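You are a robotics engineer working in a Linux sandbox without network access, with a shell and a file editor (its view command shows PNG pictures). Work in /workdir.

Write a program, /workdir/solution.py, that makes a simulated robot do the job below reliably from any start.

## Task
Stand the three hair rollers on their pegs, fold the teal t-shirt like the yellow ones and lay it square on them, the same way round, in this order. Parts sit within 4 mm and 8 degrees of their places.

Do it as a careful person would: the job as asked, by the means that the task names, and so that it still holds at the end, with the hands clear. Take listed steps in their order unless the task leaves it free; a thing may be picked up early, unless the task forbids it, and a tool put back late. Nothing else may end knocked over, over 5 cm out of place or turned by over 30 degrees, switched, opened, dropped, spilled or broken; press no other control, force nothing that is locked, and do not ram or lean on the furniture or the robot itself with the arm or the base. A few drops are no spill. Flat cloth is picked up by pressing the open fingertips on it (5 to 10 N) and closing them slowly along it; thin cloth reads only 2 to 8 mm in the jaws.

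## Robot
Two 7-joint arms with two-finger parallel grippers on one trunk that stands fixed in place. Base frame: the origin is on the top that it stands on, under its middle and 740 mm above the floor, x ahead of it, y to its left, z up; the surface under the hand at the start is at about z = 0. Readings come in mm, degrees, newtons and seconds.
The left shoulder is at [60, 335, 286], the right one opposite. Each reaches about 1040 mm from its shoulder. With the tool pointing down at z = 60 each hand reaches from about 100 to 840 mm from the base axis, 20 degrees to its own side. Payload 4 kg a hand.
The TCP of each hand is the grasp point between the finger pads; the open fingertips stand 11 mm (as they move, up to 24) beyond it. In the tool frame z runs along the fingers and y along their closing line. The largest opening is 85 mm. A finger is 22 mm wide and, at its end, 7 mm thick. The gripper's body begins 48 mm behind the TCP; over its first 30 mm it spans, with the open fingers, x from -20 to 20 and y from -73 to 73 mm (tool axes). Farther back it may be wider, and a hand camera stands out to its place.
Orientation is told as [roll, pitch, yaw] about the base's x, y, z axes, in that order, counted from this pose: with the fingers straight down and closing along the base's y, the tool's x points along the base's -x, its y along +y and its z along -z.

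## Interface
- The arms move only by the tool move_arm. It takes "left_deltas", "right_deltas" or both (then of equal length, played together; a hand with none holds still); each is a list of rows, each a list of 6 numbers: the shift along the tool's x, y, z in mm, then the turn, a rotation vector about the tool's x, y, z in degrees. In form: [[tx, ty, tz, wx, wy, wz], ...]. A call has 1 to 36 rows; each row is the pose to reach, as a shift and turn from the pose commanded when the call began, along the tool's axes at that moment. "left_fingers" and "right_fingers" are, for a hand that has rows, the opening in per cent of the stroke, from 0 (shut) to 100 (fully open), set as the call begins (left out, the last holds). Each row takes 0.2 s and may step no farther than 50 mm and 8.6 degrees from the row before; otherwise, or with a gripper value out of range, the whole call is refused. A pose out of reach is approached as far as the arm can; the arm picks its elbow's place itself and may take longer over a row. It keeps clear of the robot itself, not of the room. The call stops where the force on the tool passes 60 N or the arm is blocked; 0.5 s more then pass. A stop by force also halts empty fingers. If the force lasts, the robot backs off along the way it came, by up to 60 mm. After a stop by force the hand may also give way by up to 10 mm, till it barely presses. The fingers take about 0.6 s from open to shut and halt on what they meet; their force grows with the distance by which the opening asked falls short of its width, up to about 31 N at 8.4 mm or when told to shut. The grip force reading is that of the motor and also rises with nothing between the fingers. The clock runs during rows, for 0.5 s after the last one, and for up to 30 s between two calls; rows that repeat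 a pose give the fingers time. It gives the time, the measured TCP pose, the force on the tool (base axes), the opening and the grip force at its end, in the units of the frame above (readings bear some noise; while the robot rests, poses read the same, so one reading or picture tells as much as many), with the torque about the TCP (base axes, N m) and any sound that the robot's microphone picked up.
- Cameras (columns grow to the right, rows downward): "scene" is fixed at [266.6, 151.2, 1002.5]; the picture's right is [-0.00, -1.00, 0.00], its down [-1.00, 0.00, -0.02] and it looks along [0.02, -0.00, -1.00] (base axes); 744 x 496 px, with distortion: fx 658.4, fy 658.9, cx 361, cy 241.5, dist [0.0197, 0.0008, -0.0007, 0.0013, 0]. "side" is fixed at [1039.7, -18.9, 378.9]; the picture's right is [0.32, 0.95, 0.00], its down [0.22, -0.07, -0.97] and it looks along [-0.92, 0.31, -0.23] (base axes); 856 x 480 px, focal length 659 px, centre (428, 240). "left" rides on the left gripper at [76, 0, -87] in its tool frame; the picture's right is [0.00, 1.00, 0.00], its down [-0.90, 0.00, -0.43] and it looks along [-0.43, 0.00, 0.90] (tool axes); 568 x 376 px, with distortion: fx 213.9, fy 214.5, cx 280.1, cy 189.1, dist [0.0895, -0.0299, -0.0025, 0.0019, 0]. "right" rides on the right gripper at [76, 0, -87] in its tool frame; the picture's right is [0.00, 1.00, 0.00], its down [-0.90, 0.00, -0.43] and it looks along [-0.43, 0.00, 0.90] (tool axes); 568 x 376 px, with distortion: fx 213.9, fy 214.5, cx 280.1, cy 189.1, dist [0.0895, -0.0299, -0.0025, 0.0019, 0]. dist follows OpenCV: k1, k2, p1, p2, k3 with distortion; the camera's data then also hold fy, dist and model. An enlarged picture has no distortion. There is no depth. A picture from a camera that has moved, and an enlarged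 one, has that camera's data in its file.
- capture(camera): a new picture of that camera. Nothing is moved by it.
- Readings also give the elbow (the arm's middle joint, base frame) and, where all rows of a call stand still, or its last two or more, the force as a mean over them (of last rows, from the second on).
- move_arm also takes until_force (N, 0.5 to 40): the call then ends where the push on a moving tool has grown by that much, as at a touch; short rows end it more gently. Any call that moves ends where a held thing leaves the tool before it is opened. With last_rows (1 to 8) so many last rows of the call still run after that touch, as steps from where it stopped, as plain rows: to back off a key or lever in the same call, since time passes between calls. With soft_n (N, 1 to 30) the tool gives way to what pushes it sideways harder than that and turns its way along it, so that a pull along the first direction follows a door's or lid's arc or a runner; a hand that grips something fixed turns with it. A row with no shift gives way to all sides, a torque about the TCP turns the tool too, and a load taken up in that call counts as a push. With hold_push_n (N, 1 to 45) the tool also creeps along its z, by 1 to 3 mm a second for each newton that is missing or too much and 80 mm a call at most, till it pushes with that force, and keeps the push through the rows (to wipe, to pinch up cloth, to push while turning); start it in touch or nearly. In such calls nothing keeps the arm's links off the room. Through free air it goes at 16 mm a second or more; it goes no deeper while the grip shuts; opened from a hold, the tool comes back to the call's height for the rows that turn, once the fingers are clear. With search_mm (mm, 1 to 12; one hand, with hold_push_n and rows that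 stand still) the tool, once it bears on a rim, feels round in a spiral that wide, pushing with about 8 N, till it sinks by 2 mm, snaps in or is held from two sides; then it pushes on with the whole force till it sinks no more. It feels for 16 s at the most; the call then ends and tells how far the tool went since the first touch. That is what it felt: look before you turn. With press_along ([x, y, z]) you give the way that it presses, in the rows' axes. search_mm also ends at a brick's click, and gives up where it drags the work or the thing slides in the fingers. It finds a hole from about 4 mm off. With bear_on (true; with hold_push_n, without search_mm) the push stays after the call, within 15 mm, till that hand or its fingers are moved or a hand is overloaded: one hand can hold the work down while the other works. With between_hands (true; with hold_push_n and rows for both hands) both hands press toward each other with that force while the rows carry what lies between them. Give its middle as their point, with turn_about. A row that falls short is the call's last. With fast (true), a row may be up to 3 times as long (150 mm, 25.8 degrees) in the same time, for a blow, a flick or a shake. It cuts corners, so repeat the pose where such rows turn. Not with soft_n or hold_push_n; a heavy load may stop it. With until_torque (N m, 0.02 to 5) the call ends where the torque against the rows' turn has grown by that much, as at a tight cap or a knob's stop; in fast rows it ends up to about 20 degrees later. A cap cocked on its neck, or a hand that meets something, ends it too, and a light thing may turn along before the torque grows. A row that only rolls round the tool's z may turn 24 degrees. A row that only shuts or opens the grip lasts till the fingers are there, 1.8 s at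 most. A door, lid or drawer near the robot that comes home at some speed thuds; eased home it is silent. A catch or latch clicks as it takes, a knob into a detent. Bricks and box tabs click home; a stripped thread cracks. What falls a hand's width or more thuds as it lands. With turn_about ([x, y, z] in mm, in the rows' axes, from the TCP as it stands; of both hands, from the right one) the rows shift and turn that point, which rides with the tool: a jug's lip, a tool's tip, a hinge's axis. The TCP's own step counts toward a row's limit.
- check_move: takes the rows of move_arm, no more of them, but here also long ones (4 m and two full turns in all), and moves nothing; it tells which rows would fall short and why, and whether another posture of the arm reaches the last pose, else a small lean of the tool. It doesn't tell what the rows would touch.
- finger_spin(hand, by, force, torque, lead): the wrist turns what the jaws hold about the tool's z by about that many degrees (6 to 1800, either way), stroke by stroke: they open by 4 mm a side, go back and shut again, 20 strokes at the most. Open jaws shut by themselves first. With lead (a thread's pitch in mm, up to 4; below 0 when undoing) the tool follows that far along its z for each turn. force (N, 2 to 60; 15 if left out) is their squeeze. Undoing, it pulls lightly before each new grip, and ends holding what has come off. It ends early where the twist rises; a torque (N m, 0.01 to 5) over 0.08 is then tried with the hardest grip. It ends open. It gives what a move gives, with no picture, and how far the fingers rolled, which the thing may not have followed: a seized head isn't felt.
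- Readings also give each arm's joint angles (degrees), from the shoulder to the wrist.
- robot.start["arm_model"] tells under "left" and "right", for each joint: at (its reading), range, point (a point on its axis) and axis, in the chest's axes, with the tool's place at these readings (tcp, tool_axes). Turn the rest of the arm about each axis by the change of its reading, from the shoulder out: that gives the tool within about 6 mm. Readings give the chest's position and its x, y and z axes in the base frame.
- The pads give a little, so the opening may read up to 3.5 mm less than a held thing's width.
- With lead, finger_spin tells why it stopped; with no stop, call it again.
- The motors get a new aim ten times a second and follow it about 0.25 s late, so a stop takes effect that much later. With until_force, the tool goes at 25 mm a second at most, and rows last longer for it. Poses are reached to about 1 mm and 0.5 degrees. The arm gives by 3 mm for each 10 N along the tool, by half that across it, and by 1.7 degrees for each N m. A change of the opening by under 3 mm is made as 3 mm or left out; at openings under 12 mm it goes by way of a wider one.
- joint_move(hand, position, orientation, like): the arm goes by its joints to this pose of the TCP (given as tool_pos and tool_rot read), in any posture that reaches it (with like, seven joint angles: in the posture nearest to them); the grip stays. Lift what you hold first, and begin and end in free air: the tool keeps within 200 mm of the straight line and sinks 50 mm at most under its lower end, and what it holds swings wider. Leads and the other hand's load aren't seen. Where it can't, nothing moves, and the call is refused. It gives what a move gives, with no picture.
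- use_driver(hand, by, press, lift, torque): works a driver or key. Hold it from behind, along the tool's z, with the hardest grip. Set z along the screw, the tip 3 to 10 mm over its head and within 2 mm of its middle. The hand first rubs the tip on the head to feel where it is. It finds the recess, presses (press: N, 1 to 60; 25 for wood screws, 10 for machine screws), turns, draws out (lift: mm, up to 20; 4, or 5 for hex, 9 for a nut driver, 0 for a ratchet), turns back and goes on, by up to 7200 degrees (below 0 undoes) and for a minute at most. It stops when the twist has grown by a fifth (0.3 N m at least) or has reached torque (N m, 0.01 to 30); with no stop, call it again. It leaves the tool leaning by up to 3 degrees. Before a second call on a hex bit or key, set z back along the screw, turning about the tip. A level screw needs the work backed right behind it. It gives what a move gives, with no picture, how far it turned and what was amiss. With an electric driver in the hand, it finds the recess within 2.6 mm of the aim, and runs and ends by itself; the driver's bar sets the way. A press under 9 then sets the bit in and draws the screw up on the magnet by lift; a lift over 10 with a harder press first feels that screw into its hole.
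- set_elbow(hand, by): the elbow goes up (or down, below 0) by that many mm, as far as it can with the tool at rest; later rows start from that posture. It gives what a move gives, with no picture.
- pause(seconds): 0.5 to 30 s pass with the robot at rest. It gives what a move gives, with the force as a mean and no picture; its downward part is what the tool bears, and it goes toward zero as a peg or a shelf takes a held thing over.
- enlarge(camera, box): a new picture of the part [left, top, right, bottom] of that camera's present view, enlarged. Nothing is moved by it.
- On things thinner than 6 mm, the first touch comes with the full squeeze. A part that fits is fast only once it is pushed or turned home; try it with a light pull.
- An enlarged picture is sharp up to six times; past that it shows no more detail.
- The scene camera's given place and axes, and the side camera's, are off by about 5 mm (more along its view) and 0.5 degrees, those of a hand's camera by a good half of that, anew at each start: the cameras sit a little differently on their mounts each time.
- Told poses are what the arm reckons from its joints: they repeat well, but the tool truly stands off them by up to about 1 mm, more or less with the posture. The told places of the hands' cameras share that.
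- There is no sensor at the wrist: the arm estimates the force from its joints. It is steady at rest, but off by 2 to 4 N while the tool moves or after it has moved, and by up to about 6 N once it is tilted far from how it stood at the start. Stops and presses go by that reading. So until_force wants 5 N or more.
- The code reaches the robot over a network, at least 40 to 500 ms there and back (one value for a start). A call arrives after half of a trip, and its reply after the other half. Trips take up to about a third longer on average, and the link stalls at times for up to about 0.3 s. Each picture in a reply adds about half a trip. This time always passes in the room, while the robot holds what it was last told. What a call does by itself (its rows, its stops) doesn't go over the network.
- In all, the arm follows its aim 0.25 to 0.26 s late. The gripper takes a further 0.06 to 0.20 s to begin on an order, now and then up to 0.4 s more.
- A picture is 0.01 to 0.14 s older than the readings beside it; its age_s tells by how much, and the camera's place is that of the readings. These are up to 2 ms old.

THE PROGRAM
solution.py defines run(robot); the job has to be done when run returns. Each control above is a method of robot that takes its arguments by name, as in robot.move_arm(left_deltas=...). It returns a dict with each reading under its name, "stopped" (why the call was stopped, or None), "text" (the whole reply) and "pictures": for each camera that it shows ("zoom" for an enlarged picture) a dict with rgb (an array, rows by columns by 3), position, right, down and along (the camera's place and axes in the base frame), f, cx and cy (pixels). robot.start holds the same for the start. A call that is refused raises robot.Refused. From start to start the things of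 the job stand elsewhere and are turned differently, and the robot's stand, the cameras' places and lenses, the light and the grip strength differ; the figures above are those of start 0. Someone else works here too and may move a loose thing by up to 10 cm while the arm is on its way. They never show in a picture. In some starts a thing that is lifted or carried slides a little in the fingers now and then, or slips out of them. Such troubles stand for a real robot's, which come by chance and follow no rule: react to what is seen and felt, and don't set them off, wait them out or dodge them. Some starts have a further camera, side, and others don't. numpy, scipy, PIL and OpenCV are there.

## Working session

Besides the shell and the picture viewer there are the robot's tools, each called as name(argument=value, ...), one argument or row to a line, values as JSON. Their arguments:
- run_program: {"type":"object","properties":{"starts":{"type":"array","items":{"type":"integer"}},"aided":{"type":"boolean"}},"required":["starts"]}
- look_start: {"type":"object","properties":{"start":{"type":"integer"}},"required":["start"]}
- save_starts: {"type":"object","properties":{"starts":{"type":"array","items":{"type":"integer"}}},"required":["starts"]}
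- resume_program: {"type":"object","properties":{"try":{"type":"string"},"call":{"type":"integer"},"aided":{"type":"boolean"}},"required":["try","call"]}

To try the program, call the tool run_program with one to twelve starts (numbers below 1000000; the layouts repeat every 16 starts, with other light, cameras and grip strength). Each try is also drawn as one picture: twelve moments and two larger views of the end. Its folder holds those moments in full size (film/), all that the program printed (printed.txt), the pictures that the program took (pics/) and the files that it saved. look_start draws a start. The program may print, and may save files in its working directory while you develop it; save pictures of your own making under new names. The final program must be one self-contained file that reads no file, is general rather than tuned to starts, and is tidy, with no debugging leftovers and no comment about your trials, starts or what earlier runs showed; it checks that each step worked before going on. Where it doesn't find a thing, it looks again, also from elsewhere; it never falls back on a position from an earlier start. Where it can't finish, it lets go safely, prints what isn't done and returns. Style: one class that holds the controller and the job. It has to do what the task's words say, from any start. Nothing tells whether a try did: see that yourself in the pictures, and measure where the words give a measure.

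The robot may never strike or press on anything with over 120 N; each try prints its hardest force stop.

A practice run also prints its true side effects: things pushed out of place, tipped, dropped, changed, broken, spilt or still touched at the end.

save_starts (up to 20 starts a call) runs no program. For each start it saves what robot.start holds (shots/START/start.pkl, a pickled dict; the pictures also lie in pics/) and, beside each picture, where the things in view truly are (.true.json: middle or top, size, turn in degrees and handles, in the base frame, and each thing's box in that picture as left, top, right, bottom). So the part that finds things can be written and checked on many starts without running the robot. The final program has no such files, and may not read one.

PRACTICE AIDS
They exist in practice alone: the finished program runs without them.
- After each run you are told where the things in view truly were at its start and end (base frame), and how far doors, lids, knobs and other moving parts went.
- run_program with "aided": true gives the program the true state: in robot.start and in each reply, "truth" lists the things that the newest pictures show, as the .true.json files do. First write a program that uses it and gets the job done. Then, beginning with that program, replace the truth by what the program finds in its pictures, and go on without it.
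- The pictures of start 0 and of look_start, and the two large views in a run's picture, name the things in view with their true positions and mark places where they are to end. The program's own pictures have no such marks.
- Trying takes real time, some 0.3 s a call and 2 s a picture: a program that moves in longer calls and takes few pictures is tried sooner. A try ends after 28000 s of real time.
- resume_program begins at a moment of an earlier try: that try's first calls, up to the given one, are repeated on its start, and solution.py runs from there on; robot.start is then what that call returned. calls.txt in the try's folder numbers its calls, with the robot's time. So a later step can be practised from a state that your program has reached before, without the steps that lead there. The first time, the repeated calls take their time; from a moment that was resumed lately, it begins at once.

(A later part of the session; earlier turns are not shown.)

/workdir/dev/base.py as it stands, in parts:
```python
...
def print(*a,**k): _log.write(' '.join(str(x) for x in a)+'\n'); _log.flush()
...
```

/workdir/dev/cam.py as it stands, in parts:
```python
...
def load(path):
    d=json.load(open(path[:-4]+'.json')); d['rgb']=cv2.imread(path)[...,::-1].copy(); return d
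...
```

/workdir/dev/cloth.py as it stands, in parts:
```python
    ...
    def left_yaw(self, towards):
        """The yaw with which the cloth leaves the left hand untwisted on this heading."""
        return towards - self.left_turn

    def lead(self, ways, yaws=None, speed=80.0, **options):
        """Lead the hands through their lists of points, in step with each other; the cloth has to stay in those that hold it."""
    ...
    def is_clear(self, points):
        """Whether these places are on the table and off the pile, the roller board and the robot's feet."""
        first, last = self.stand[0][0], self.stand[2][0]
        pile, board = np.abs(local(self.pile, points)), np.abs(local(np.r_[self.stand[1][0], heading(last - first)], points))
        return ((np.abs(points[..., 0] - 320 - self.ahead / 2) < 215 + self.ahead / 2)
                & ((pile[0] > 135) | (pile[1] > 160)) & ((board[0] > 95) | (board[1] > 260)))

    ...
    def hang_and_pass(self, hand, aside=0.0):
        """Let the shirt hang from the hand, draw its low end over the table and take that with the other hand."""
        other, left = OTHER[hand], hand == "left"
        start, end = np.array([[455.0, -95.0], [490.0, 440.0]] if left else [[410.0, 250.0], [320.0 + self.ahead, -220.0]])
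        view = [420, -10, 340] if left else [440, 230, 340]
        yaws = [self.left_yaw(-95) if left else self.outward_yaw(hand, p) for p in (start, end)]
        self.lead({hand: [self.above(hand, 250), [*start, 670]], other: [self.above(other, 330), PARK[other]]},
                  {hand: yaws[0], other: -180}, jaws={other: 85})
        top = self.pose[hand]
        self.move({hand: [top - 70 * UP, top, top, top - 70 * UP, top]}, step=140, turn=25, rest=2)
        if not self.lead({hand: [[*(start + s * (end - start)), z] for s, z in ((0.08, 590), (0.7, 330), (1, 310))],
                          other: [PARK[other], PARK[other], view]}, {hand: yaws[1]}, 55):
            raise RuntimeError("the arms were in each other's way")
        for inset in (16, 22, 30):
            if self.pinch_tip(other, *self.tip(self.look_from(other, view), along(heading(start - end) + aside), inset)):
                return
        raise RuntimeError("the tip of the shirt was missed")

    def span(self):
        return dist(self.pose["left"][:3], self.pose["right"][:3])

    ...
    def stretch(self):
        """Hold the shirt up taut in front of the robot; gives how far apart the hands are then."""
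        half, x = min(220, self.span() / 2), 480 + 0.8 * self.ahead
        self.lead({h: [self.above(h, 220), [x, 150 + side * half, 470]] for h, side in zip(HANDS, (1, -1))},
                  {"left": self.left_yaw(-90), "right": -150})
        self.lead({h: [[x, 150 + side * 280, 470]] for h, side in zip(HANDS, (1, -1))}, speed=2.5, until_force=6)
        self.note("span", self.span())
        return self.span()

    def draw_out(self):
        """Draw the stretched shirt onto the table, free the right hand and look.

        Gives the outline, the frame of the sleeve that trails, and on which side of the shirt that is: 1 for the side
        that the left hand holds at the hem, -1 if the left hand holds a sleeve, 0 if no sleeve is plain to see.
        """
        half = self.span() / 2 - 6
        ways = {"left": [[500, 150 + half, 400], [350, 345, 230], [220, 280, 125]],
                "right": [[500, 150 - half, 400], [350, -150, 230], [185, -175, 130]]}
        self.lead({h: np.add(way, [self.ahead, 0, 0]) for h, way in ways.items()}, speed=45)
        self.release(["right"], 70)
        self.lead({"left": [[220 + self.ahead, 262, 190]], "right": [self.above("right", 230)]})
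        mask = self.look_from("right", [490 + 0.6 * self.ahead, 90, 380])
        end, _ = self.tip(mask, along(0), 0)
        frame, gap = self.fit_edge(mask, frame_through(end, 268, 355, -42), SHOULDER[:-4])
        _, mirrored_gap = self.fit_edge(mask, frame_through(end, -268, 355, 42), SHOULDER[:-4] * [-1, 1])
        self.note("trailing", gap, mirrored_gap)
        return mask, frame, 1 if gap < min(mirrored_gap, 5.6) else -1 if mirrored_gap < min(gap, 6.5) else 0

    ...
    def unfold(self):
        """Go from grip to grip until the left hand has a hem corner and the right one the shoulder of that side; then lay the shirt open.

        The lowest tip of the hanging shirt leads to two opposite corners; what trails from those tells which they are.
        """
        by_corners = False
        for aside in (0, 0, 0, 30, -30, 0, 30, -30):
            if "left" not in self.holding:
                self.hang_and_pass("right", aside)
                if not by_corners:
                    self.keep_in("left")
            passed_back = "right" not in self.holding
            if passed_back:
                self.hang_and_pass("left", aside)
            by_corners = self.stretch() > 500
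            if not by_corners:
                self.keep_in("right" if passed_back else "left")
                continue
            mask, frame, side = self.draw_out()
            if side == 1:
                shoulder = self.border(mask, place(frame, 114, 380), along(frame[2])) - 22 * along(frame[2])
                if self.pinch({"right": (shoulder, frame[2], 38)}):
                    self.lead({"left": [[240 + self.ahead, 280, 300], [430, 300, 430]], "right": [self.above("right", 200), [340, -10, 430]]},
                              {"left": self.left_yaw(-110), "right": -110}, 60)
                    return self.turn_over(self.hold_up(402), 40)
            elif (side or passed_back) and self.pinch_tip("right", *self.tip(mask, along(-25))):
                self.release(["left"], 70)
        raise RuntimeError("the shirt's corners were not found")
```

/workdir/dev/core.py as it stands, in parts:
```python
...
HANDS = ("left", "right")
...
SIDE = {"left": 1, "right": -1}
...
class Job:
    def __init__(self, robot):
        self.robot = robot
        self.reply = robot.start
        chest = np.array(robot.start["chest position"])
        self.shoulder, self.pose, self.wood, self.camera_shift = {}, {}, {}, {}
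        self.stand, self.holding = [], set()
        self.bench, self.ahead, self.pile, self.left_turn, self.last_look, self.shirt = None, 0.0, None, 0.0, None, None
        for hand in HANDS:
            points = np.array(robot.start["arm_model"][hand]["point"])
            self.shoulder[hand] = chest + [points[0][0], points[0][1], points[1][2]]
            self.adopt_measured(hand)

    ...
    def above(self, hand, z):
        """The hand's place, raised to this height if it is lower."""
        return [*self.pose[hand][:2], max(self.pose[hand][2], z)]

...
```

```bash
cd /workdir; cat dev/fold.py; cat dev/devtools.py dev/x7.py dev/mk.sh
```

```text
    # ---- cloth: seeing it on the table

    def work(self, u, v, z):
        return [*place(self.bench, u, v), z]

    def survey(self):
        """The shirt's outline on the map, from two looks of the left hand."""
        teal, best = np.zeros(GRID.shape[:2], bool), np.full(GRID.shape[:2], np.inf)
        rgb = np.zeros(GRID.shape[:2] + (3,), np.uint8)  # DEV
        self.lead({h: [self.above(h, 250)] for h in HANDS}, speed=110, jaws={h: 85 for h in HANDS})
        self.reset_postures()
        for point in (self.work(14, 339, 400), self.work(-12, 140, 290)):
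            self.lead({"left": [point], "right": [PARK["right"]]}, {"left": self.bench[2] - 187, "right": -180}, 110, rest=1)
            self.last_look = picture = self.capture("left")
            slant = np.linalg.norm(GRID - picture["position"][:2], axis=-1) / picture["position"][2]
            better = top_view(picture, 4.0)[1] & (slant < best)
            teal[better], best[better] = self.mask(picture, "teal", 4.0)[better], slant[better]
            rgb[better] = top_view(picture, 4.0)[0][better]  # DEV
        self.seen_rgb = rgb  # DEV
        self.shirt = ndimage.binary_fill_holes(largest(ndimage.binary_closing(teal, iterations=3)))
        return self.shirt

    def fit_edge(self, mask, frame, edge):
        """The frame near this one that lays the edge on the mask's outline best, and the mean gap that is left."""
        gap = np.minimum((ndimage.distance_transform_edt(mask) + ndimage.distance_transform_edt(~mask) - 0.5) * CELL, 14)
        middle = edge.mean(0)
        du, dv = (a.ravel() for a in np.meshgrid(np.arange(-66, 67, 3.0), np.arange(-54, 55, 3.0)))
        middles = place(frame, middle[0] + du, middle[1] + dv)
        turns = np.arange(-24, 25, 3.0)
        gaps = np.array([gap[cell(middles[:, None] + place(np.array([0, 0, frame[2] + t]), *(edge - middle).T))].mean(1) for t in turns])
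        i, k = np.unravel_index((gaps + (du ** 2 + dv ** 2) / 5000 + turns[:, None] ** 2 / 800).argmin(), gaps.shape)
        return frame_through(middles[k], *middle, frame[2] + turns[i]), gaps[i, k]

    def fit_box(self, mask, near):
        """The frame (middle, heading near this one), width and length of the rectangle that fits the mask."""
        points = GRID[mask]

        def bounds(h):
            return np.percentile(local(np.array([0, 0, h]), points), [2, 98], axis=1)
        h = min(near + np.arange(-44, 45), key=lambda h: np.diff(bounds(h), axis=0).prod())
        low, high = bounds(h)
        return np.r_[place(np.array([0, 0, h]), *(low + high) / 2), h], *((high - low) / 0.96)

    def centred(self, mask, top):
        """The shirt's frame, shifted so that its middle line runs between the two tips of the collar."""
        patch = mask[cell(place(top, *np.meshgrid(np.arange(-90, 91), np.arange(425, 500))))]
        edge = ndimage.gaussian_filter1d(patch.argmin(0).astype(float), 2)
        return np.r_[place(top, (edge[:65].argmax() - 90 + edge[116:].argmax() + 26) / 2, 0), top[2]]

    def border(self, mask, start, direction):
        """Where the cloth ends, going from a place on it in this direction."""
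        way = start + np.outer(np.arange(0, 300), direction)
        return way[np.argmin(np.r_[mask[cell(way)][:-1], False])]

    def enlarge(self, picture, point, reach):
        """A sharper picture of the square round the point."""
        pixels = project(picture, point + reach * np.array([[1, 1, 0], [1, -1, 0], [-1, 1, 0], [-1, -1, 0]]))
        size = np.array(picture["rgb"].shape[1::-1])
        box = np.r_[np.clip(pixels.min(0), 0, size - 40), np.clip(pixels.max(0), 40, size)]
        return self.robot.enlarge(camera=picture["camera"], box=[int(v) for v in box])["pictures"]["zoom"]

    def neckline(self, picture, point, towards, z):
        """How plainly the stitched arc of a front neckline shows round the point, open towards this heading."""
        steps = np.arange(-110.0, 111.0)
        rgb, _ = top_view(picture, z, place(np.r_[point, towards], *np.meshgrid(steps, steps)), hand=False)
        level = cv2.GaussianBlur(np.log(rgb[..., 1] + np.float32(5)), (0, 0), 1.3)
        shifts = np.stack(np.meshgrid(np.arange(-24, 25, 1.5), np.arange(-15, 25, 1.5)), -1).reshape(-1, 1, 2)
        rays = along(np.linspace(-140, -25, 48)).T
        scores = []
        for radii in itertools.product((55, 60, 65), (50, 57, 63)):
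            inner, on, outer = (cv2.remap(level, *np.moveaxis(110 + shifts + rays * np.add(radii, d), -1, 0).astype(np.float32), cv2.INTER_LINEAR)
                                for d in (-5.5, 0, 5.5))
            dark = np.clip(np.minimum(inner, outer) - on, -0.03, 0.06).reshape(len(shifts), 8, -1).mean(2)
            scores.append(np.sort(dark, 1)[:, 2:6].mean(1).max())
        return 100 * max(scores)

    def frontness(self, top):
        """How plainly the front neckline shows on the shirt that was just surveyed; top is its frame at the collar."""
        zoom = self.enlarge(self.last_look, np.r_[place(top, 0, 430), 4], 95)
        return self.neckline(zoom, place(top, 0, 460), top[2], 4)

    def look_at_pile(self, point):
        hand = self.nearer_hand(point)
        ways = {h: self.line(h, [self.above(h, 250), [point[0] - 20, point[1], 380] if h == hand else PARK[h]], -180) for h in HANDS}
        ways[hand][-1][3:5] = 0
        self.move(ways, step=110, turn=22, rest=1, jaws={hand: 85})
        return self.capture(hand)

    def find_pile(self):
        """Look at the yellow shirts from above; their frame heads from the collar to the fold."""
        def hints():
            if self.pile is not None:
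                yield self.pile[:2]
            for picture in self.views():
                yield from self.blobs(self.mask(picture, "yellow", PILE_TOP), 6000, 90000)[:1]
        for hint in hints():
            for _ in range(3):
                picture = self.look_at_pile(hint)
                mask = ndimage.binary_fill_holes(largest(self.mask(picture, "yellow", PILE_TOP - 4)))
                if mask.sum() * CELL ** 2 < 6000:
                    break
                frame, width, length = self.fit_box(mask, 0 if self.pile is None else self.pile[2])
                self.note("pile", frame, width, length)
                self.show(top_view(picture, 45)[0], mask)
                if dist(hint, frame[:2]) < 45 and 180 < min(width, length) and max(width, length) < 260:
                    if self.pile is None:
                        zoom = self.enlarge(picture, np.r_[frame[:2], PILE_TOP], 150)
                        ends = {h: self.neckline(zoom, frame[:2] - 100 * along(h), h + 180, PILE_TOP - 2) for h in frame[2] + [0, 90, 180, -90]}
                        self.note("collar", list(ends.items()))
                        frame[2] = max(ends, key=ends.get)
                    self.pile = frame
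                    return
                hint = frame[:2]
        raise RuntimeError("the yellow shirts were not found")

    # ---- cloth: folding

    def choose_bench(self):
        """The shirt is folded between the arms, or farther out and crosswise where it would sweep over the rollers."""
        self.bench, self.ahead = np.array([75.0, 75.0, 7.0]), 0.0
        if local(self.bench, self.stand[1][0])[0] < 150:
            self.bench, self.ahead = np.array([455.0, -130.0, 90.0]), 190.0

    def pair(self, span, rows, lead=0.0, taper=1.0):
        """Ways for the hands that hold the shirt along the bench; each row is u, the height and a shift along the bench.

        The left hand, at the hem, goes ahead by lead; taper shrinks its arc over the far fold.
        """
        return {"left": [self.work(100 + taper * (u - 100) + lead, 250 + span / 2 + out, taper * z) for u, z, out in rows],
                "right": [self.work(u, 250 - span / 2 + out, z) for u, z, out in rows]}

    def hold_up(self, length):
        """Bring the held edge of this length over the bench and draw it just taut; gives the span of the hands."""
        rows = [(-100, 430, 50)]
        self.lead(self.pair(min(self.span(), length - 10), rows), {"left": self.left_yaw(self.bench[2] - 180), "right": self.bench[2] - 180}, 60)
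        slack = self.lead(self.pair(length + 20, rows), speed=2.5, until_force=5)
        self.note("span", self.span(), length)
        return self.span() - (0 if slack else 10)

    def lift(self, near, far, opening):
        """Lift the shirt with the right hand at its shoulder and the left one at its hem; gives the span of the hands."""
        clear = GRID[self.is_clear(GRID)]
        far = clear[np.linalg.norm(clear - far, axis=1).argmin()]
        self.note("grips", near, far)
        yaw, self.left_turn = heading(far - near) - 180, 0
        if not self.pinch({"right": (near, yaw, 40), "left": (far, yaw, opening)}):
            raise RuntimeError("the shirt's edge was missed")
        self.lead({"right": [[*near, 200]], "left": [[*far, 200]]}, speed=60)
        return self.hold_up(max(dist(near, far), 380))

    def lay(self, ways, speed):
        """Lead both hands down to the table and let the cloth go there."""
        if not self.lead(ways, None, speed, rest=1):
            raise RuntimeError("the hands did not get down to the table")
        self.release(HANDS, 40, 90)

    def turn_over(self, span, lead):
        """Draw the shirt, which hangs between the hands, onto the table from the right."""
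        self.lead(self.pair(span, [(-300, 445, 20)], lead), speed=55, rest=3)
        self.capture("side")  # DEV
        self.lay(self.pair(span, [(-260, 400, 15), (-100, 235, 6), (70, 70, 0), (106, 34, 0)], lead), 36)

    def lay_strip(self, span):
        """Draw the far side of the hanging shirt onto the table and lay the middle back over it, with the near side under."""
        self.lead(self.pair(span, [(-200, 430, 35)]), speed=55, rest=3)
        self.lead(self.pair(span, [(-160, 385, 35), (20, 255, 35), (122, 190, 35)], taper=0.96), speed=30, rest=2)
        self.lay(self.pair(span, [(72, 186, 32), (27, 160, 30), (-43, 97, 26), (-77, 40, 24)], taper=0.96), 24)

    def fold_sides(self, slack):
        """Turn the shirt over until it lies smooth with its front up, and fold both sides under; False if it does not lie open."""
        before = np.inf
        for flips in range(7):
            mask = self.survey()
            if mask.sum() * CELL ** 2 < 70000:
                return False
            frame = frame_through(GRID[mask].mean(0), 40, 245, self.bench[2] + 180)
            (top, top_gap), (hem, hem_gap) = self.fit_edge(mask, frame, SHOULDER[22:]), self.fit_edge(mask, frame, HEM)
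            length = dist(place(top, FOLD, 440), place(hem, FOLD, 0))
            self.note("ends", top, hem, top_gap, hem_gap, length)
            self.show(self.seen_rgb, mask, lines=[place(top, *SHOULDER[22:].T), place(hem, *HEM.T)])
            if top_gap > 6.5 or flips == 6:
                return False
            top = self.centred(mask, top)
            front = self.frontness(top)
            up, down = along(top[2]), -along(hem[2])
            if (front > 3.6 or front > max(before + 0.6, 2.4)) and max(top_gap - 1, hem_gap) < 3.2 + slack + flips / 2 and 410 < length < 480:
                self.lay_strip(self.lift(self.border(mask, place(top, FOLD, 390), up) - 24 * up,
                                         self.border(mask, place(hem, FOLD - 4, 60), down) - 24 * down, 50))
                return True
            corner = place(hem, 150, 28) if hem_gap < 4.5 else self.tip(mask, along(self.bench[2] - 50), 22)[0]
            self.turn_over(self.lift(self.border(mask, place(top, 120, 380), up) - 22 * up, corner, 44), 35)
            before = front

    def check_strip(self, mask, slack):
        """The frame of the folded strip, with its origin at the collar, if it is straight, of the right width and front up."""
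        frame, width, length = self.fit_box(mask, self.bench[2])
        u, v = local(frame, GRID[mask])
        rows = [u[np.abs(v - at) < 10] for at in np.linspace(50 - length / 2, length / 2 - 30, 16)]
        crooked = np.abs(np.array([(-row.min(), row.max()) for row in rows if len(row)]) - 88).max()
        frame[:2] = place(frame, 0, np.percentile(v, 0.3))
        top = self.centred(mask, frame_through(frame[:2], 0, 470, frame[2] + 180))
        off, front = abs(local(frame, place(top, 0, 456))[0]), self.frontness(top)
        self.note("strip", frame, width, length, crooked, off, front)
        self.show(self.seen_rgb, mask, lines=[place(top, *COLLAR.T)])
        return frame if max(crooked, off) < 15 + 4 * slack and 430 < length < 495 and front > 2.6 else None

    def move_to_pile(self, strip):
        """Lift the strip by its middle, so that it hangs folded in half, and lay it on the pile."""
        pile = frame_through(place(self.pile, 0, 105), 0, 105, self.pile[2] + 2)  # the far flap spreads more than the near one
        sides = {"left": 69, "right": -69}
        if abs(pile[2] - strip[2]) > 50 or any(dist(pile[:2], self.shoulder[h][:2]) > 780 for h in HANDS):
            sides = {self.nearer_hand(pile[:2]): 0}

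        def carry(frame, rows, speed, **options):
            """Each row is v, the height and the hands' lean towards the collar; two hands lean apart to clear each other."""
            ways = {}
            for hand, u in sides.items():
                way = np.array([self.at(hand, [*place(frame, u, v), z], frame[2] - 270, -lean * along(frame[2])) for v, z, lean in rows])
                inwards = -np.sign(u) * along(frame[2] + 90)
                way[:, 3:5] += np.outer(np.maximum(12 - way[:, 3:5] @ inwards, 0), inwards)
                ways[hand] = way
            return self.move(ways, step=speed, **options) and all(map(self.holds, self.holding))

        middle = 242
        done = (self.pinch({h: (place(strip, u, middle), strip[2] - 270, 50) for h, u in sides.items()}, 1, 12 * (len(sides) - 1))
                and carry(strip, [(middle, 150, 0), (middle, 320, 0)], 32))
        self.capture("side")  # DEV
        halfway = (np.r_[place(strip, 0, middle), strip[2]] + np.r_[place(pile, 0, -135), pile[2]]) / 2
        if len(sides) == 1:
            halfway[:2] += 90 * along(strip[2] - 90)
        done = (done and carry(halfway, [(0, 340, 0)], 45) and carry(pile, [(-135, 320, 0)], 45, rest=3)
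                and carry(pile, [(-120, 285, 0), (-70, 235, 5), (30, 150, 15), (105, 87, 25)], 28, rest=1))
        self.capture("side")  # DEV
        self.release(sides, 44, 90)
        if len(sides) == 2:
            apart = unit(self.pose["left"][:2] - self.pose["right"][:2])
            self.move({h: self.pose[h] + [*(45 * SIDE[h] * apart), 50, 0, 0, 0] for h in HANDS})
        return done

    def lies_on_pile(self):
        """Whether the folded shirt covers the pile squarely, with its collar at their collars."""
        picture, z = self.look_at_pile(self.pile[:2]), PILE_TOP + 17
        mask = ndimage.binary_fill_holes(largest(self.mask(picture, "teal", z)))
        if not mask.any():
            return False
        edges = np.percentile(local(self.pile, GRID[mask]), [0.3, 99.7], axis=1)
        zoom = self.enlarge(picture, np.r_[self.pile[:2], z], 160)
        front = self.neckline(zoom, place(self.pile, 0, -118), self.pile[2] + 180, z)
        self.note("final", edges, front)
        self.end_zoom = zoom  # DEV
        return np.abs(np.abs(edges) - [105, 118]).max() < 25 and np.abs(np.diff(edges, axis=0) - [210, 238]).max() < 27 and front > 2

    def do_shirt(self):
        self.choose_bench()
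        self.find_pile()
        slack = 0.0
        for _ in range(12):
            try:
                if self.holding:
                    self.unfold()
                if not self.fold_sides(slack):
                    self.pick_up()
                    continue
                mask = self.survey()
                if not mask.any():
                    continue
                self.capture("side")  # DEV
                strip = self.check_strip(mask, slack)
                slack += 1
                if strip is None:
                    frame, width, length = self.fit_box(mask, self.bench[2])
                    self.turn_over(self.lift(*(place(frame, 14 - width / 2, v) for v in (52 - length / 2, length / 2 - 26)), 40), 0)
                    continue
                self.find_pile()
                if self.move_to_pile(strip) and self.lies_on_pile():
                    return
                if self.end_zoom is not None: return  # DEV
            except RuntimeError as trouble:
                self.note("LOST", trouble)
                self.holding = set(filter(self.holds, self.holding))
                if len(self.holding) != 1 or "slipped" not in str(trouble):
                    self.put_down()
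        raise RuntimeError("the teal shirt is not folded on the pile")


import os, time, pickle, re
_log = open('log.txt', 'a')
def log(*a):
    _log.write(' '.join(str(np.round(x, 1).tolist()) if isinstance(x, np.ndarray) else str(x) for x in a) + '\n'); _log.flush()
_m = re.search(r'start(\d+)', os.getcwd())
START = int(_m.group(1)) if _m else -1
class Spy:
    cap = 1e9
    def __init__(s, robot):
        s.r = robot; s.start = robot.start; s.Refused = robot.Refused; s.n = 0; s.truth = None; s.t = robot.start.get('time', 0); s.things = {}
    def __getattr__(s, name):
        def call(**k):
            if s.t > s.cap: s.cap = 1e9; raise TimeoutError('dev limit')
            t = time.time(); L = getattr(s.r, name)(**k); s.n += 1
            for x in L.get('truth', []) or []:
                if 'teal' in x['name']: s.truth = x
            if 'time' in L:
                hs = [h for h in HANDS if h + '_deltas' in k or k.get('hand') == h]
                n = len(k[hs[0] + '_deltas']) if name == 'move_arm' else 0
                I = lambda v: ','.join('%.0f' % a for a in v)
                log('#%d %s n=%d t=%.1f dt=%.1f real=%.0f' % (s.n, name[:4], n, L['time'], L['time'] - s.t, time.time() - t),
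                    *['%s %s F%s w%.1f E%s J%s' % (h[0].upper(), I(L[h + '_tool_pos']), I(L[h + '_contact_force']), L[h + '_grip_width'], I(L[h + '_elbow'][:2]), I(L[h + '_joint angles'])) for h in hs],
                    (L['stopped'] or '')[:110], *[l[:400] for l in L['text'].split('\n') if re.search('hardest|sound|heard|short|reach', l)])
                s.t = L['time']
            else:
                log('#%d %s %s' % (s.n, name, k.get('camera', '')), *([np.array(s.truth['own_corners'], int), np.array(s.truth['neck'], int), s.truth['lies_open']] if s.truth and name == 'capture' else []))
            return L
        return call
class Dev(Job):
    k = 0
    end_zoom = None
    def capture(self, camera):
        if camera == 'side':
            try: return self.robot.capture(camera=camera)
            except Exception: return None
        self.last = super().capture(camera)
        return self.last
    def note(self, *a):
        def f(x):
            if isinstance(x, np.ndarray): return np.round(x, 1).tolist()
            if isinstance(x, (list, tuple)): return [f(y) for y in x]
            if isinstance(x, (float, np.floating)): return round(float(x), 2)
            return x
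        log(*[f(x) for x in a])
    def pinch(self, grips, *a, **k):
        r = super().pinch(grips, *a, **k)
        return r
    def stretch(self, *a, **k):
        span = super().stretch(*a, **k)
        self.robot.capture(camera='scene'); tr = self.robot.truth
        if tr:
            P = np.array(tr['own_corners'] + [tr['neck']]); N = ['hem1', 'hem2', 'slv?1', 'slv?2', 'neck']
            log('HELD', *['%s=%s(%.0f)' % (h[0], N[np.linalg.norm(P - self.pose[h][:3], axis=1).argmin()], np.linalg.norm(P - self.pose[h][:3], axis=1).min()) for h in HANDS])
        return span
    def zoom(self, camera, point, r=100):
        pic = self.last
        px = project(pic, np.array([[point[0] + a, point[1] + b, 5] for a in (-r, r) for b in (-r, r)]))
        box = [int(v) for v in (*np.maximum(px.min(0), 0), *np.minimum(px.max(0), pic['rgb'].shape[1::-1]))]
        return self.robot.enlarge(camera=camera, box=box)['pictures']['zoom']
    def show(self, rgb, mask=None, marks=(), lines=(), name=''):
        im = np.ascontiguousarray(rgb[..., ::-1]); self.k += 1
        tr = self.robot.truth
        with open('v%02d.pkl' % self.k, 'wb') as f: pickle.dump(dict(rgb=rgb, mask=mask, truth=tr, call=self.robot.n), f)
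        px = lambda p: (int((p[1] - MAP_Y[0]) / CELL), int((p[0] - MAP_X[0]) / CELL))
        if mask is not None:
            cv2.drawContours(im, cv2.findContours(mask.astype(np.uint8), cv2.RETR_LIST, cv2.CHAIN_APPROX_NONE)[0], -1, (255, 255, 255), 1)
        if tr:
            for p, c in zip(tr['own_corners'] + [tr['neck']], [(0, 0, 255), (0, 140, 255), (255, 0, 0), (255, 200, 0), (255, 0, 255)]):
                cv2.circle(im, px(p), 4, c, -1 if p[2] < 70 else 1)
        for p in marks: cv2.drawMarker(im, px(p), (0, 255, 0), cv2.MARKER_CROSS, 10, 1)
        for l in lines: cv2.polylines(im, [np.array([px(p) for p in l])], False, (0, 255, 255), 1)
        im = np.ascontiguousarray(im[::-1, ::-1])
        cv2.imwrite('v%02d.png' % self.k, im)
        log('view', self.k, name)
    def enlarge(self, *a):
        self.z = super().enlarge(*a); return self.z
    def frontness(self, f):
        tr = self.robot.truth; score = super().frontness(f); face, n = None, np.zeros(3)
        if tr:
            h1, h2 = np.array(tr['own_corners'][:2]); n = np.array(tr['neck'])
            face = float(np.cross(h2 - h1, n - (h1 + h2) / 2)[2]) > 0
        self.nz = getattr(self, 'nz', 0) + 1
        pickle.dump((self.z, f.copy(), bool(face), n), open('z%02d.pkl' % self.nz, 'wb'))
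        log('FRONT %.1f' % score, {None: '?', True: 'F', False: 'B'}[face], *(['%.0f' % local(f, n)[0]] if tr else []))
        return score

def run(robot):
    j = Dev(Spy(robot))
    try:
        j.robot.cap = 250
        j.reset_postures(); j.do_rollers(); log('ROLLERS %.0f' % j.robot.t); j.robot.cap = j.robot.t + 270
        j.do_shirt()
        j.capture('side'); log('END', j.robot.truth)
        pickle.dump(j.end_zoom, open('end.pkl', 'wb'))
        if j.robot.cap - j.robot.t > 40:
            h = j.nearer_hand(j.pile[:2]); way = []
            for u in (-72, 72):
                p = place(j.pile, u, -70); y = j.near_yaw(h, p, j.pile[2] + 90, -230)
                way += [j.level(h, [*p, z], y) for z in (135, 86, 86, 135)]
            j.move({h: way[0]}, step=100, turn=20, jaws={h: 55}); j.move({h: way[1:]}, step=25)
            j.lies_on_pile(); log('PAT', j.robot.truth); pickle.dump(j.end_zoom, open('pat.pkl', 'wb')); j.capture('side')
    except (RuntimeError, TimeoutError) as e:
        log('FAILED', e); print(e)
#!/bin/bash
cd /workdir; cat dev/core.py dev/rollers.py dev/cloth.py dev/fold.py dev/devtools.py "$1" > solution.py; python3 -m py_compile solution.py && echo built
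```

```bash
cd /workdir; ls shots/8 shots/8/pics; cat shots/8/pics/*scene*.true.json | python3 -c "
import json,sys
d=json.load(sys.stdin)
for t in (d if isinstance(d,list) else d.get('things',d)): print(t)
"; python3 - <<'E'
from PIL import Image
import glob
fs=sorted(glob.glob('/workdir/shots/8/pics/*.png'))
print(fs)
ims=[Image.open(f) for f in fs]
W=1600;H=1000
o=Image.new('RGB',(W,H))
for k,im in enumerate(ims): o.paste(im,((k%2)*800,(k//2)*500))
o.save('/tmp/a.png')
E
```

```text
shots/8:
pics
start.pkl

shots/8/pics:
000_left.json
000_left.png
000_left.true.json
000_right.json
000_right.png
000_right.true.json
000_scene.json
000_scene.png
000_scene.true.json
000_side.json
000_side.png
000_side.true.json
{'name': 'roller stand', 'centre': [241.0, -157.0, 39.0], 'size': [70.0, 165.0, 62.0], 'yaw': -86.0, 'tilt': 0, 'foot_top_z': [8.0, 70.0], 'box': [348, 164, 414, 231]}
{'name': 'hair roller', 'centre': [115.0, -130.0, 39.0], 'size': [30.0, 28.0, 62.0], 'yaw': -86.0, 'tilt': 0, 'foot_top_z': [8.0, 70.0], 'box': [396, 232, 413, 251]}
{'name': 'hair roller', 'centre': [87.0, -203.0, 39.0], 'size': [30.0, 28.0, 62.0], 'yaw': -86.0, 'tilt': 0, 'foot_top_z': [8.0, 70.0], 'box': [427, 223, 445, 242]}
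{'name': 'hair roller', 'centre': [40.0, -148.0, 39.0], 'size': [30.0, 28.0, 62.0], 'yaw': -86.0, 'tilt': 0, 'foot_top_z': [8.0, 70.0], 'box': [422, 253, 440, 272]}
{'name': 'teal t-shirt', 'centre': [174.0, 143.0, 36.0], 'corners': [[76.0, 173.0, 2.0], [237.0, 43.0, 10.0], [280.0, 118.0, 12.0], [164.0, 257.0, 5.0]], 'top_z': 132.0, 'own_corners': [[247.0, 139.0, 3.0], [162.0, 122.0, 20.0], [158.0, 244.0, 1.0], [228.0, 66.0, 1.0]], 'lies_open': 0.17, 'neck': [81.0, 191.0, 3.0], 'box': [255, 246, 336, 340]}
{'name': 'roller board', 'centre': [169.0, -162.0, 4.0], 'size': [140.0, 320.0, 8.0], 'yaw': -86.0, 'tilt': 0, 'foot_top_z': [0.0, 8.0], 'box': [336, 157, 465, 288]}
['/workdir/shots/8/pics/000_left.png', '/workdir/shots/8/pics/000_right.png', '/workdir/shots/8/pics/000_scene.png', '/workdir/shots/8/pics/000_side.png']
```

View /tmp/a.png

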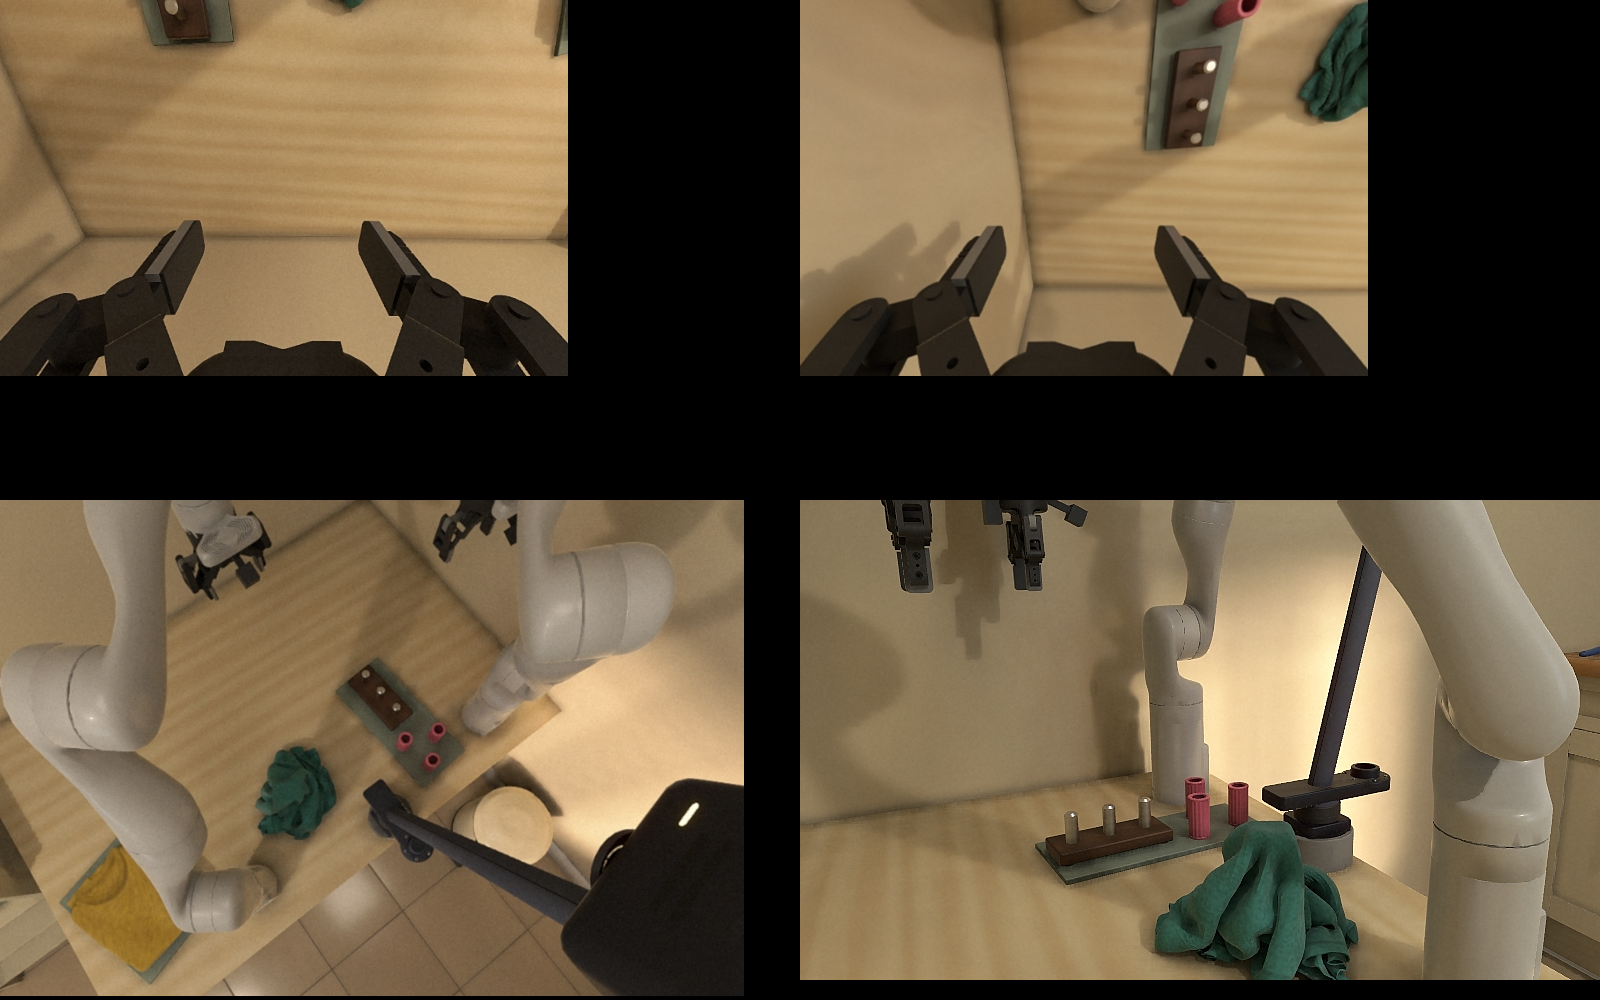

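```bash
cd /workdir; python3 - <<'E'
import re
def sub(f, a, b, n=1):
    s=open(f).read(); assert s.count(a)>=1, (f,a); open(f,'w').write(s.replace(a,b))
sub('dev/core.py','self.bench, self.ahead, self.pile, self.left_turn, self.last_look, self.shirt = None, 0.0, None, 0.0, None, None','self.bench, self.shift, self.pile, self.left_turn, self.last_look, self.shirt = None, None, None, 0.0, None, None')
c='dev/cloth.py'
sub(c,'''        return ((np.abs(points[..., 0] - 320 - self.ahead / 2) < 215 + self.ahead / 2)
''','''        return ((points[..., 0] > 105) & (points[..., 0] < 535 + self.shift[0])
''')
sub(c,'[320.0 + self.ahead, -220.0]','[320.0 + 1.2 * self.shift[0], -220.0]')
sub(c,'''        half, x = min(220, self.span() / 2), 480 + 0.8 * self.ahead
        self.lead({h: [self.above(h, 220), [x, 150 + side * half, 470]] for h, side in zip(HANDS, (1, -1))},
                  {"left": self.left_yaw(-90), "right": -150})
        self.lead({h: [[x, 150 + side * 280, 470]] for h, side in zip(HANDS, (1, -1))}, speed=2.5, until_force=6)
''','''        half, middle = min(220, self.span() / 2), [480, 150, 470] + 0.8 * self.shift
        self.lead({h: [self.above(h, 220), middle + [0, SIDE[h] * half, 0]] for h in HANDS}, {"left": self.left_yaw(-90), "right": -150})
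        self.lead({h: [middle + [0, SIDE[h] * 280, 0]] for h in HANDS}, speed=2.5, until_force=6)
''')
sub(c,'{h: np.add(way, [self.ahead, 0, 0]) for h, way in ways.items()}','{h: way + self.shift for h, way in ways.items()}')
sub(c,'[[220 + self.ahead, 262, 190]]','[[220, 262, 190] + self.shift]')
sub(c,'[490 + 0.6 * self.ahead, 90, 380]','[490, 90, 380] + 0.6 * self.shift')
sub(c,'''{"left": [[240 + self.ahead, 280, 300], [430, 300, 430]], "right": [self.above("right", 200), [340, -10, 430]]},''','''{"left": [[240, 280, 300] + self.shift, [430, 300, 430] + self.shift / 2],
                               "right": [self.above("right", 200), [340, -10, 430] + self.shift / 2]},''')
f='dev/fold.py'
sub(f,'self.bench, self.ahead = np.array([75.0, 75.0, 7.0]), 0.0','self.bench, self.shift = np.array([75.0, 75.0, 7.0]), np.zeros(3)')
sub(f,'self.bench, self.ahead = np.array([455.0, -130.0, 90.0]), 190.0','self.bench, self.shift = np.array([400.0, -95.0, 90.0]), np.array([110.0, 90.0, 0.0])')
sub(f,'[(-300, 445, 20)]','[(-280, 445, 20)]')
E
grep -n ahead dev/core.py dev/cloth.py dev/fold.py; dev/mk.sh dev/x7.py; cat dev/x8.py; cat dev/brief.py
```

```text
dev/fold.py:128:        The left hand, at the hem, goes ahead by lead; taper shrinks its arc over the far fold.
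built

def run(robot):
    j = Dev(Spy(robot))
    try:
        j.robot.cap = 200
        j.reset_postures()
        if START % 16 == 8: j.do_rollers()
        else: j.find_stand()
        log('ROLLERS %.0f' % j.robot.t)
        j.choose_bench(); j.find_pile(); j.survey(); j.show(j.seen_rgb, j.shirt); j.find_pile()
        j.holds = lambda *a: True
        pinch = j.pinch
        j.pinch = lambda g, z, s: pinch(g, 130, s)
        global PILE_TOP
        PILE_TOP = 49
        j.move_to_pile(np.array([455., -100, 90]) if START % 16 == 8 else np.array([110., 80, 7]))
        j.look_at_pile(j.pile[:2]); j.survey()
    except (RuntimeError, TimeoutError) as e:
        log('FAILED', e); print(e)
import sys,glob,re
for d in sorted(glob.glob(f'/workdir/runs/{sys.argv[1]}_start*'),key=lambda d:int(re.findall(r'start(\d+)',d)[0])):
    s=re.findall(r'start(\d+)',d)[0]
    if len(sys.argv)>2 and s not in sys.argv[2].split(','): continue
    out=[]; t=0; v=0; on=False
    for l in open(d+'/log.txt'):
        l=l.strip()
        m=re.search(r' t=([\d.]+)',l)
        if m: t=float(m[1])
        if l.startswith('view'): v=int(l.split()[1])
        if l.startswith('#'):
            if 'out of reach' in l and 'set_' not in l: out.append('REACH'+l.split()[0])
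            elif 'stopped' in l and 'as much as was asked' not in l: out.append('STOP'+l.split()[0])
            elif 'join' in l[:12]: out.append('reset')
            if 'heard' in l or 'sound' in l: out.append('SOUND'+l.split()[0])
            continue
        if re.match('stand|loose|camera|pegs|depth|view|grips|pile|collar',l): continue
        if l.startswith('ends'): w=l.split(); l='v%d %.1f/%.1f/%.0f'%(v+1,*map(float,w[-3:]))
        if l.startswith('trailing'): l='v%d tr %.1f/%.1f'%(v,*map(float,l.split()[1:3]))
        if l.startswith('strip'): w=l.split(); l='v%d STRIP w%.0f l%.0f cr%.0f off%.0f fr%.1f'%(v+1,*map(float,w[-5:]))
        if l.startswith('END'): l='END t=%.0f'%t
        if l.startswith('span'): l='%.0f'%float(l.split()[1])
        if l.startswith('FRONT'): l=l[6:].replace(' ','')
        if l.startswith('HELD'): l=l[5:].replace('?','').replace(' ','')
        if l.startswith('LOST') or l.startswith('FAILED'): l+=' t=%.0f'%t
        out.append(l[:90])
    print('s%s(L%d)'%(s,int(s)%16),'|'.join(out))
```

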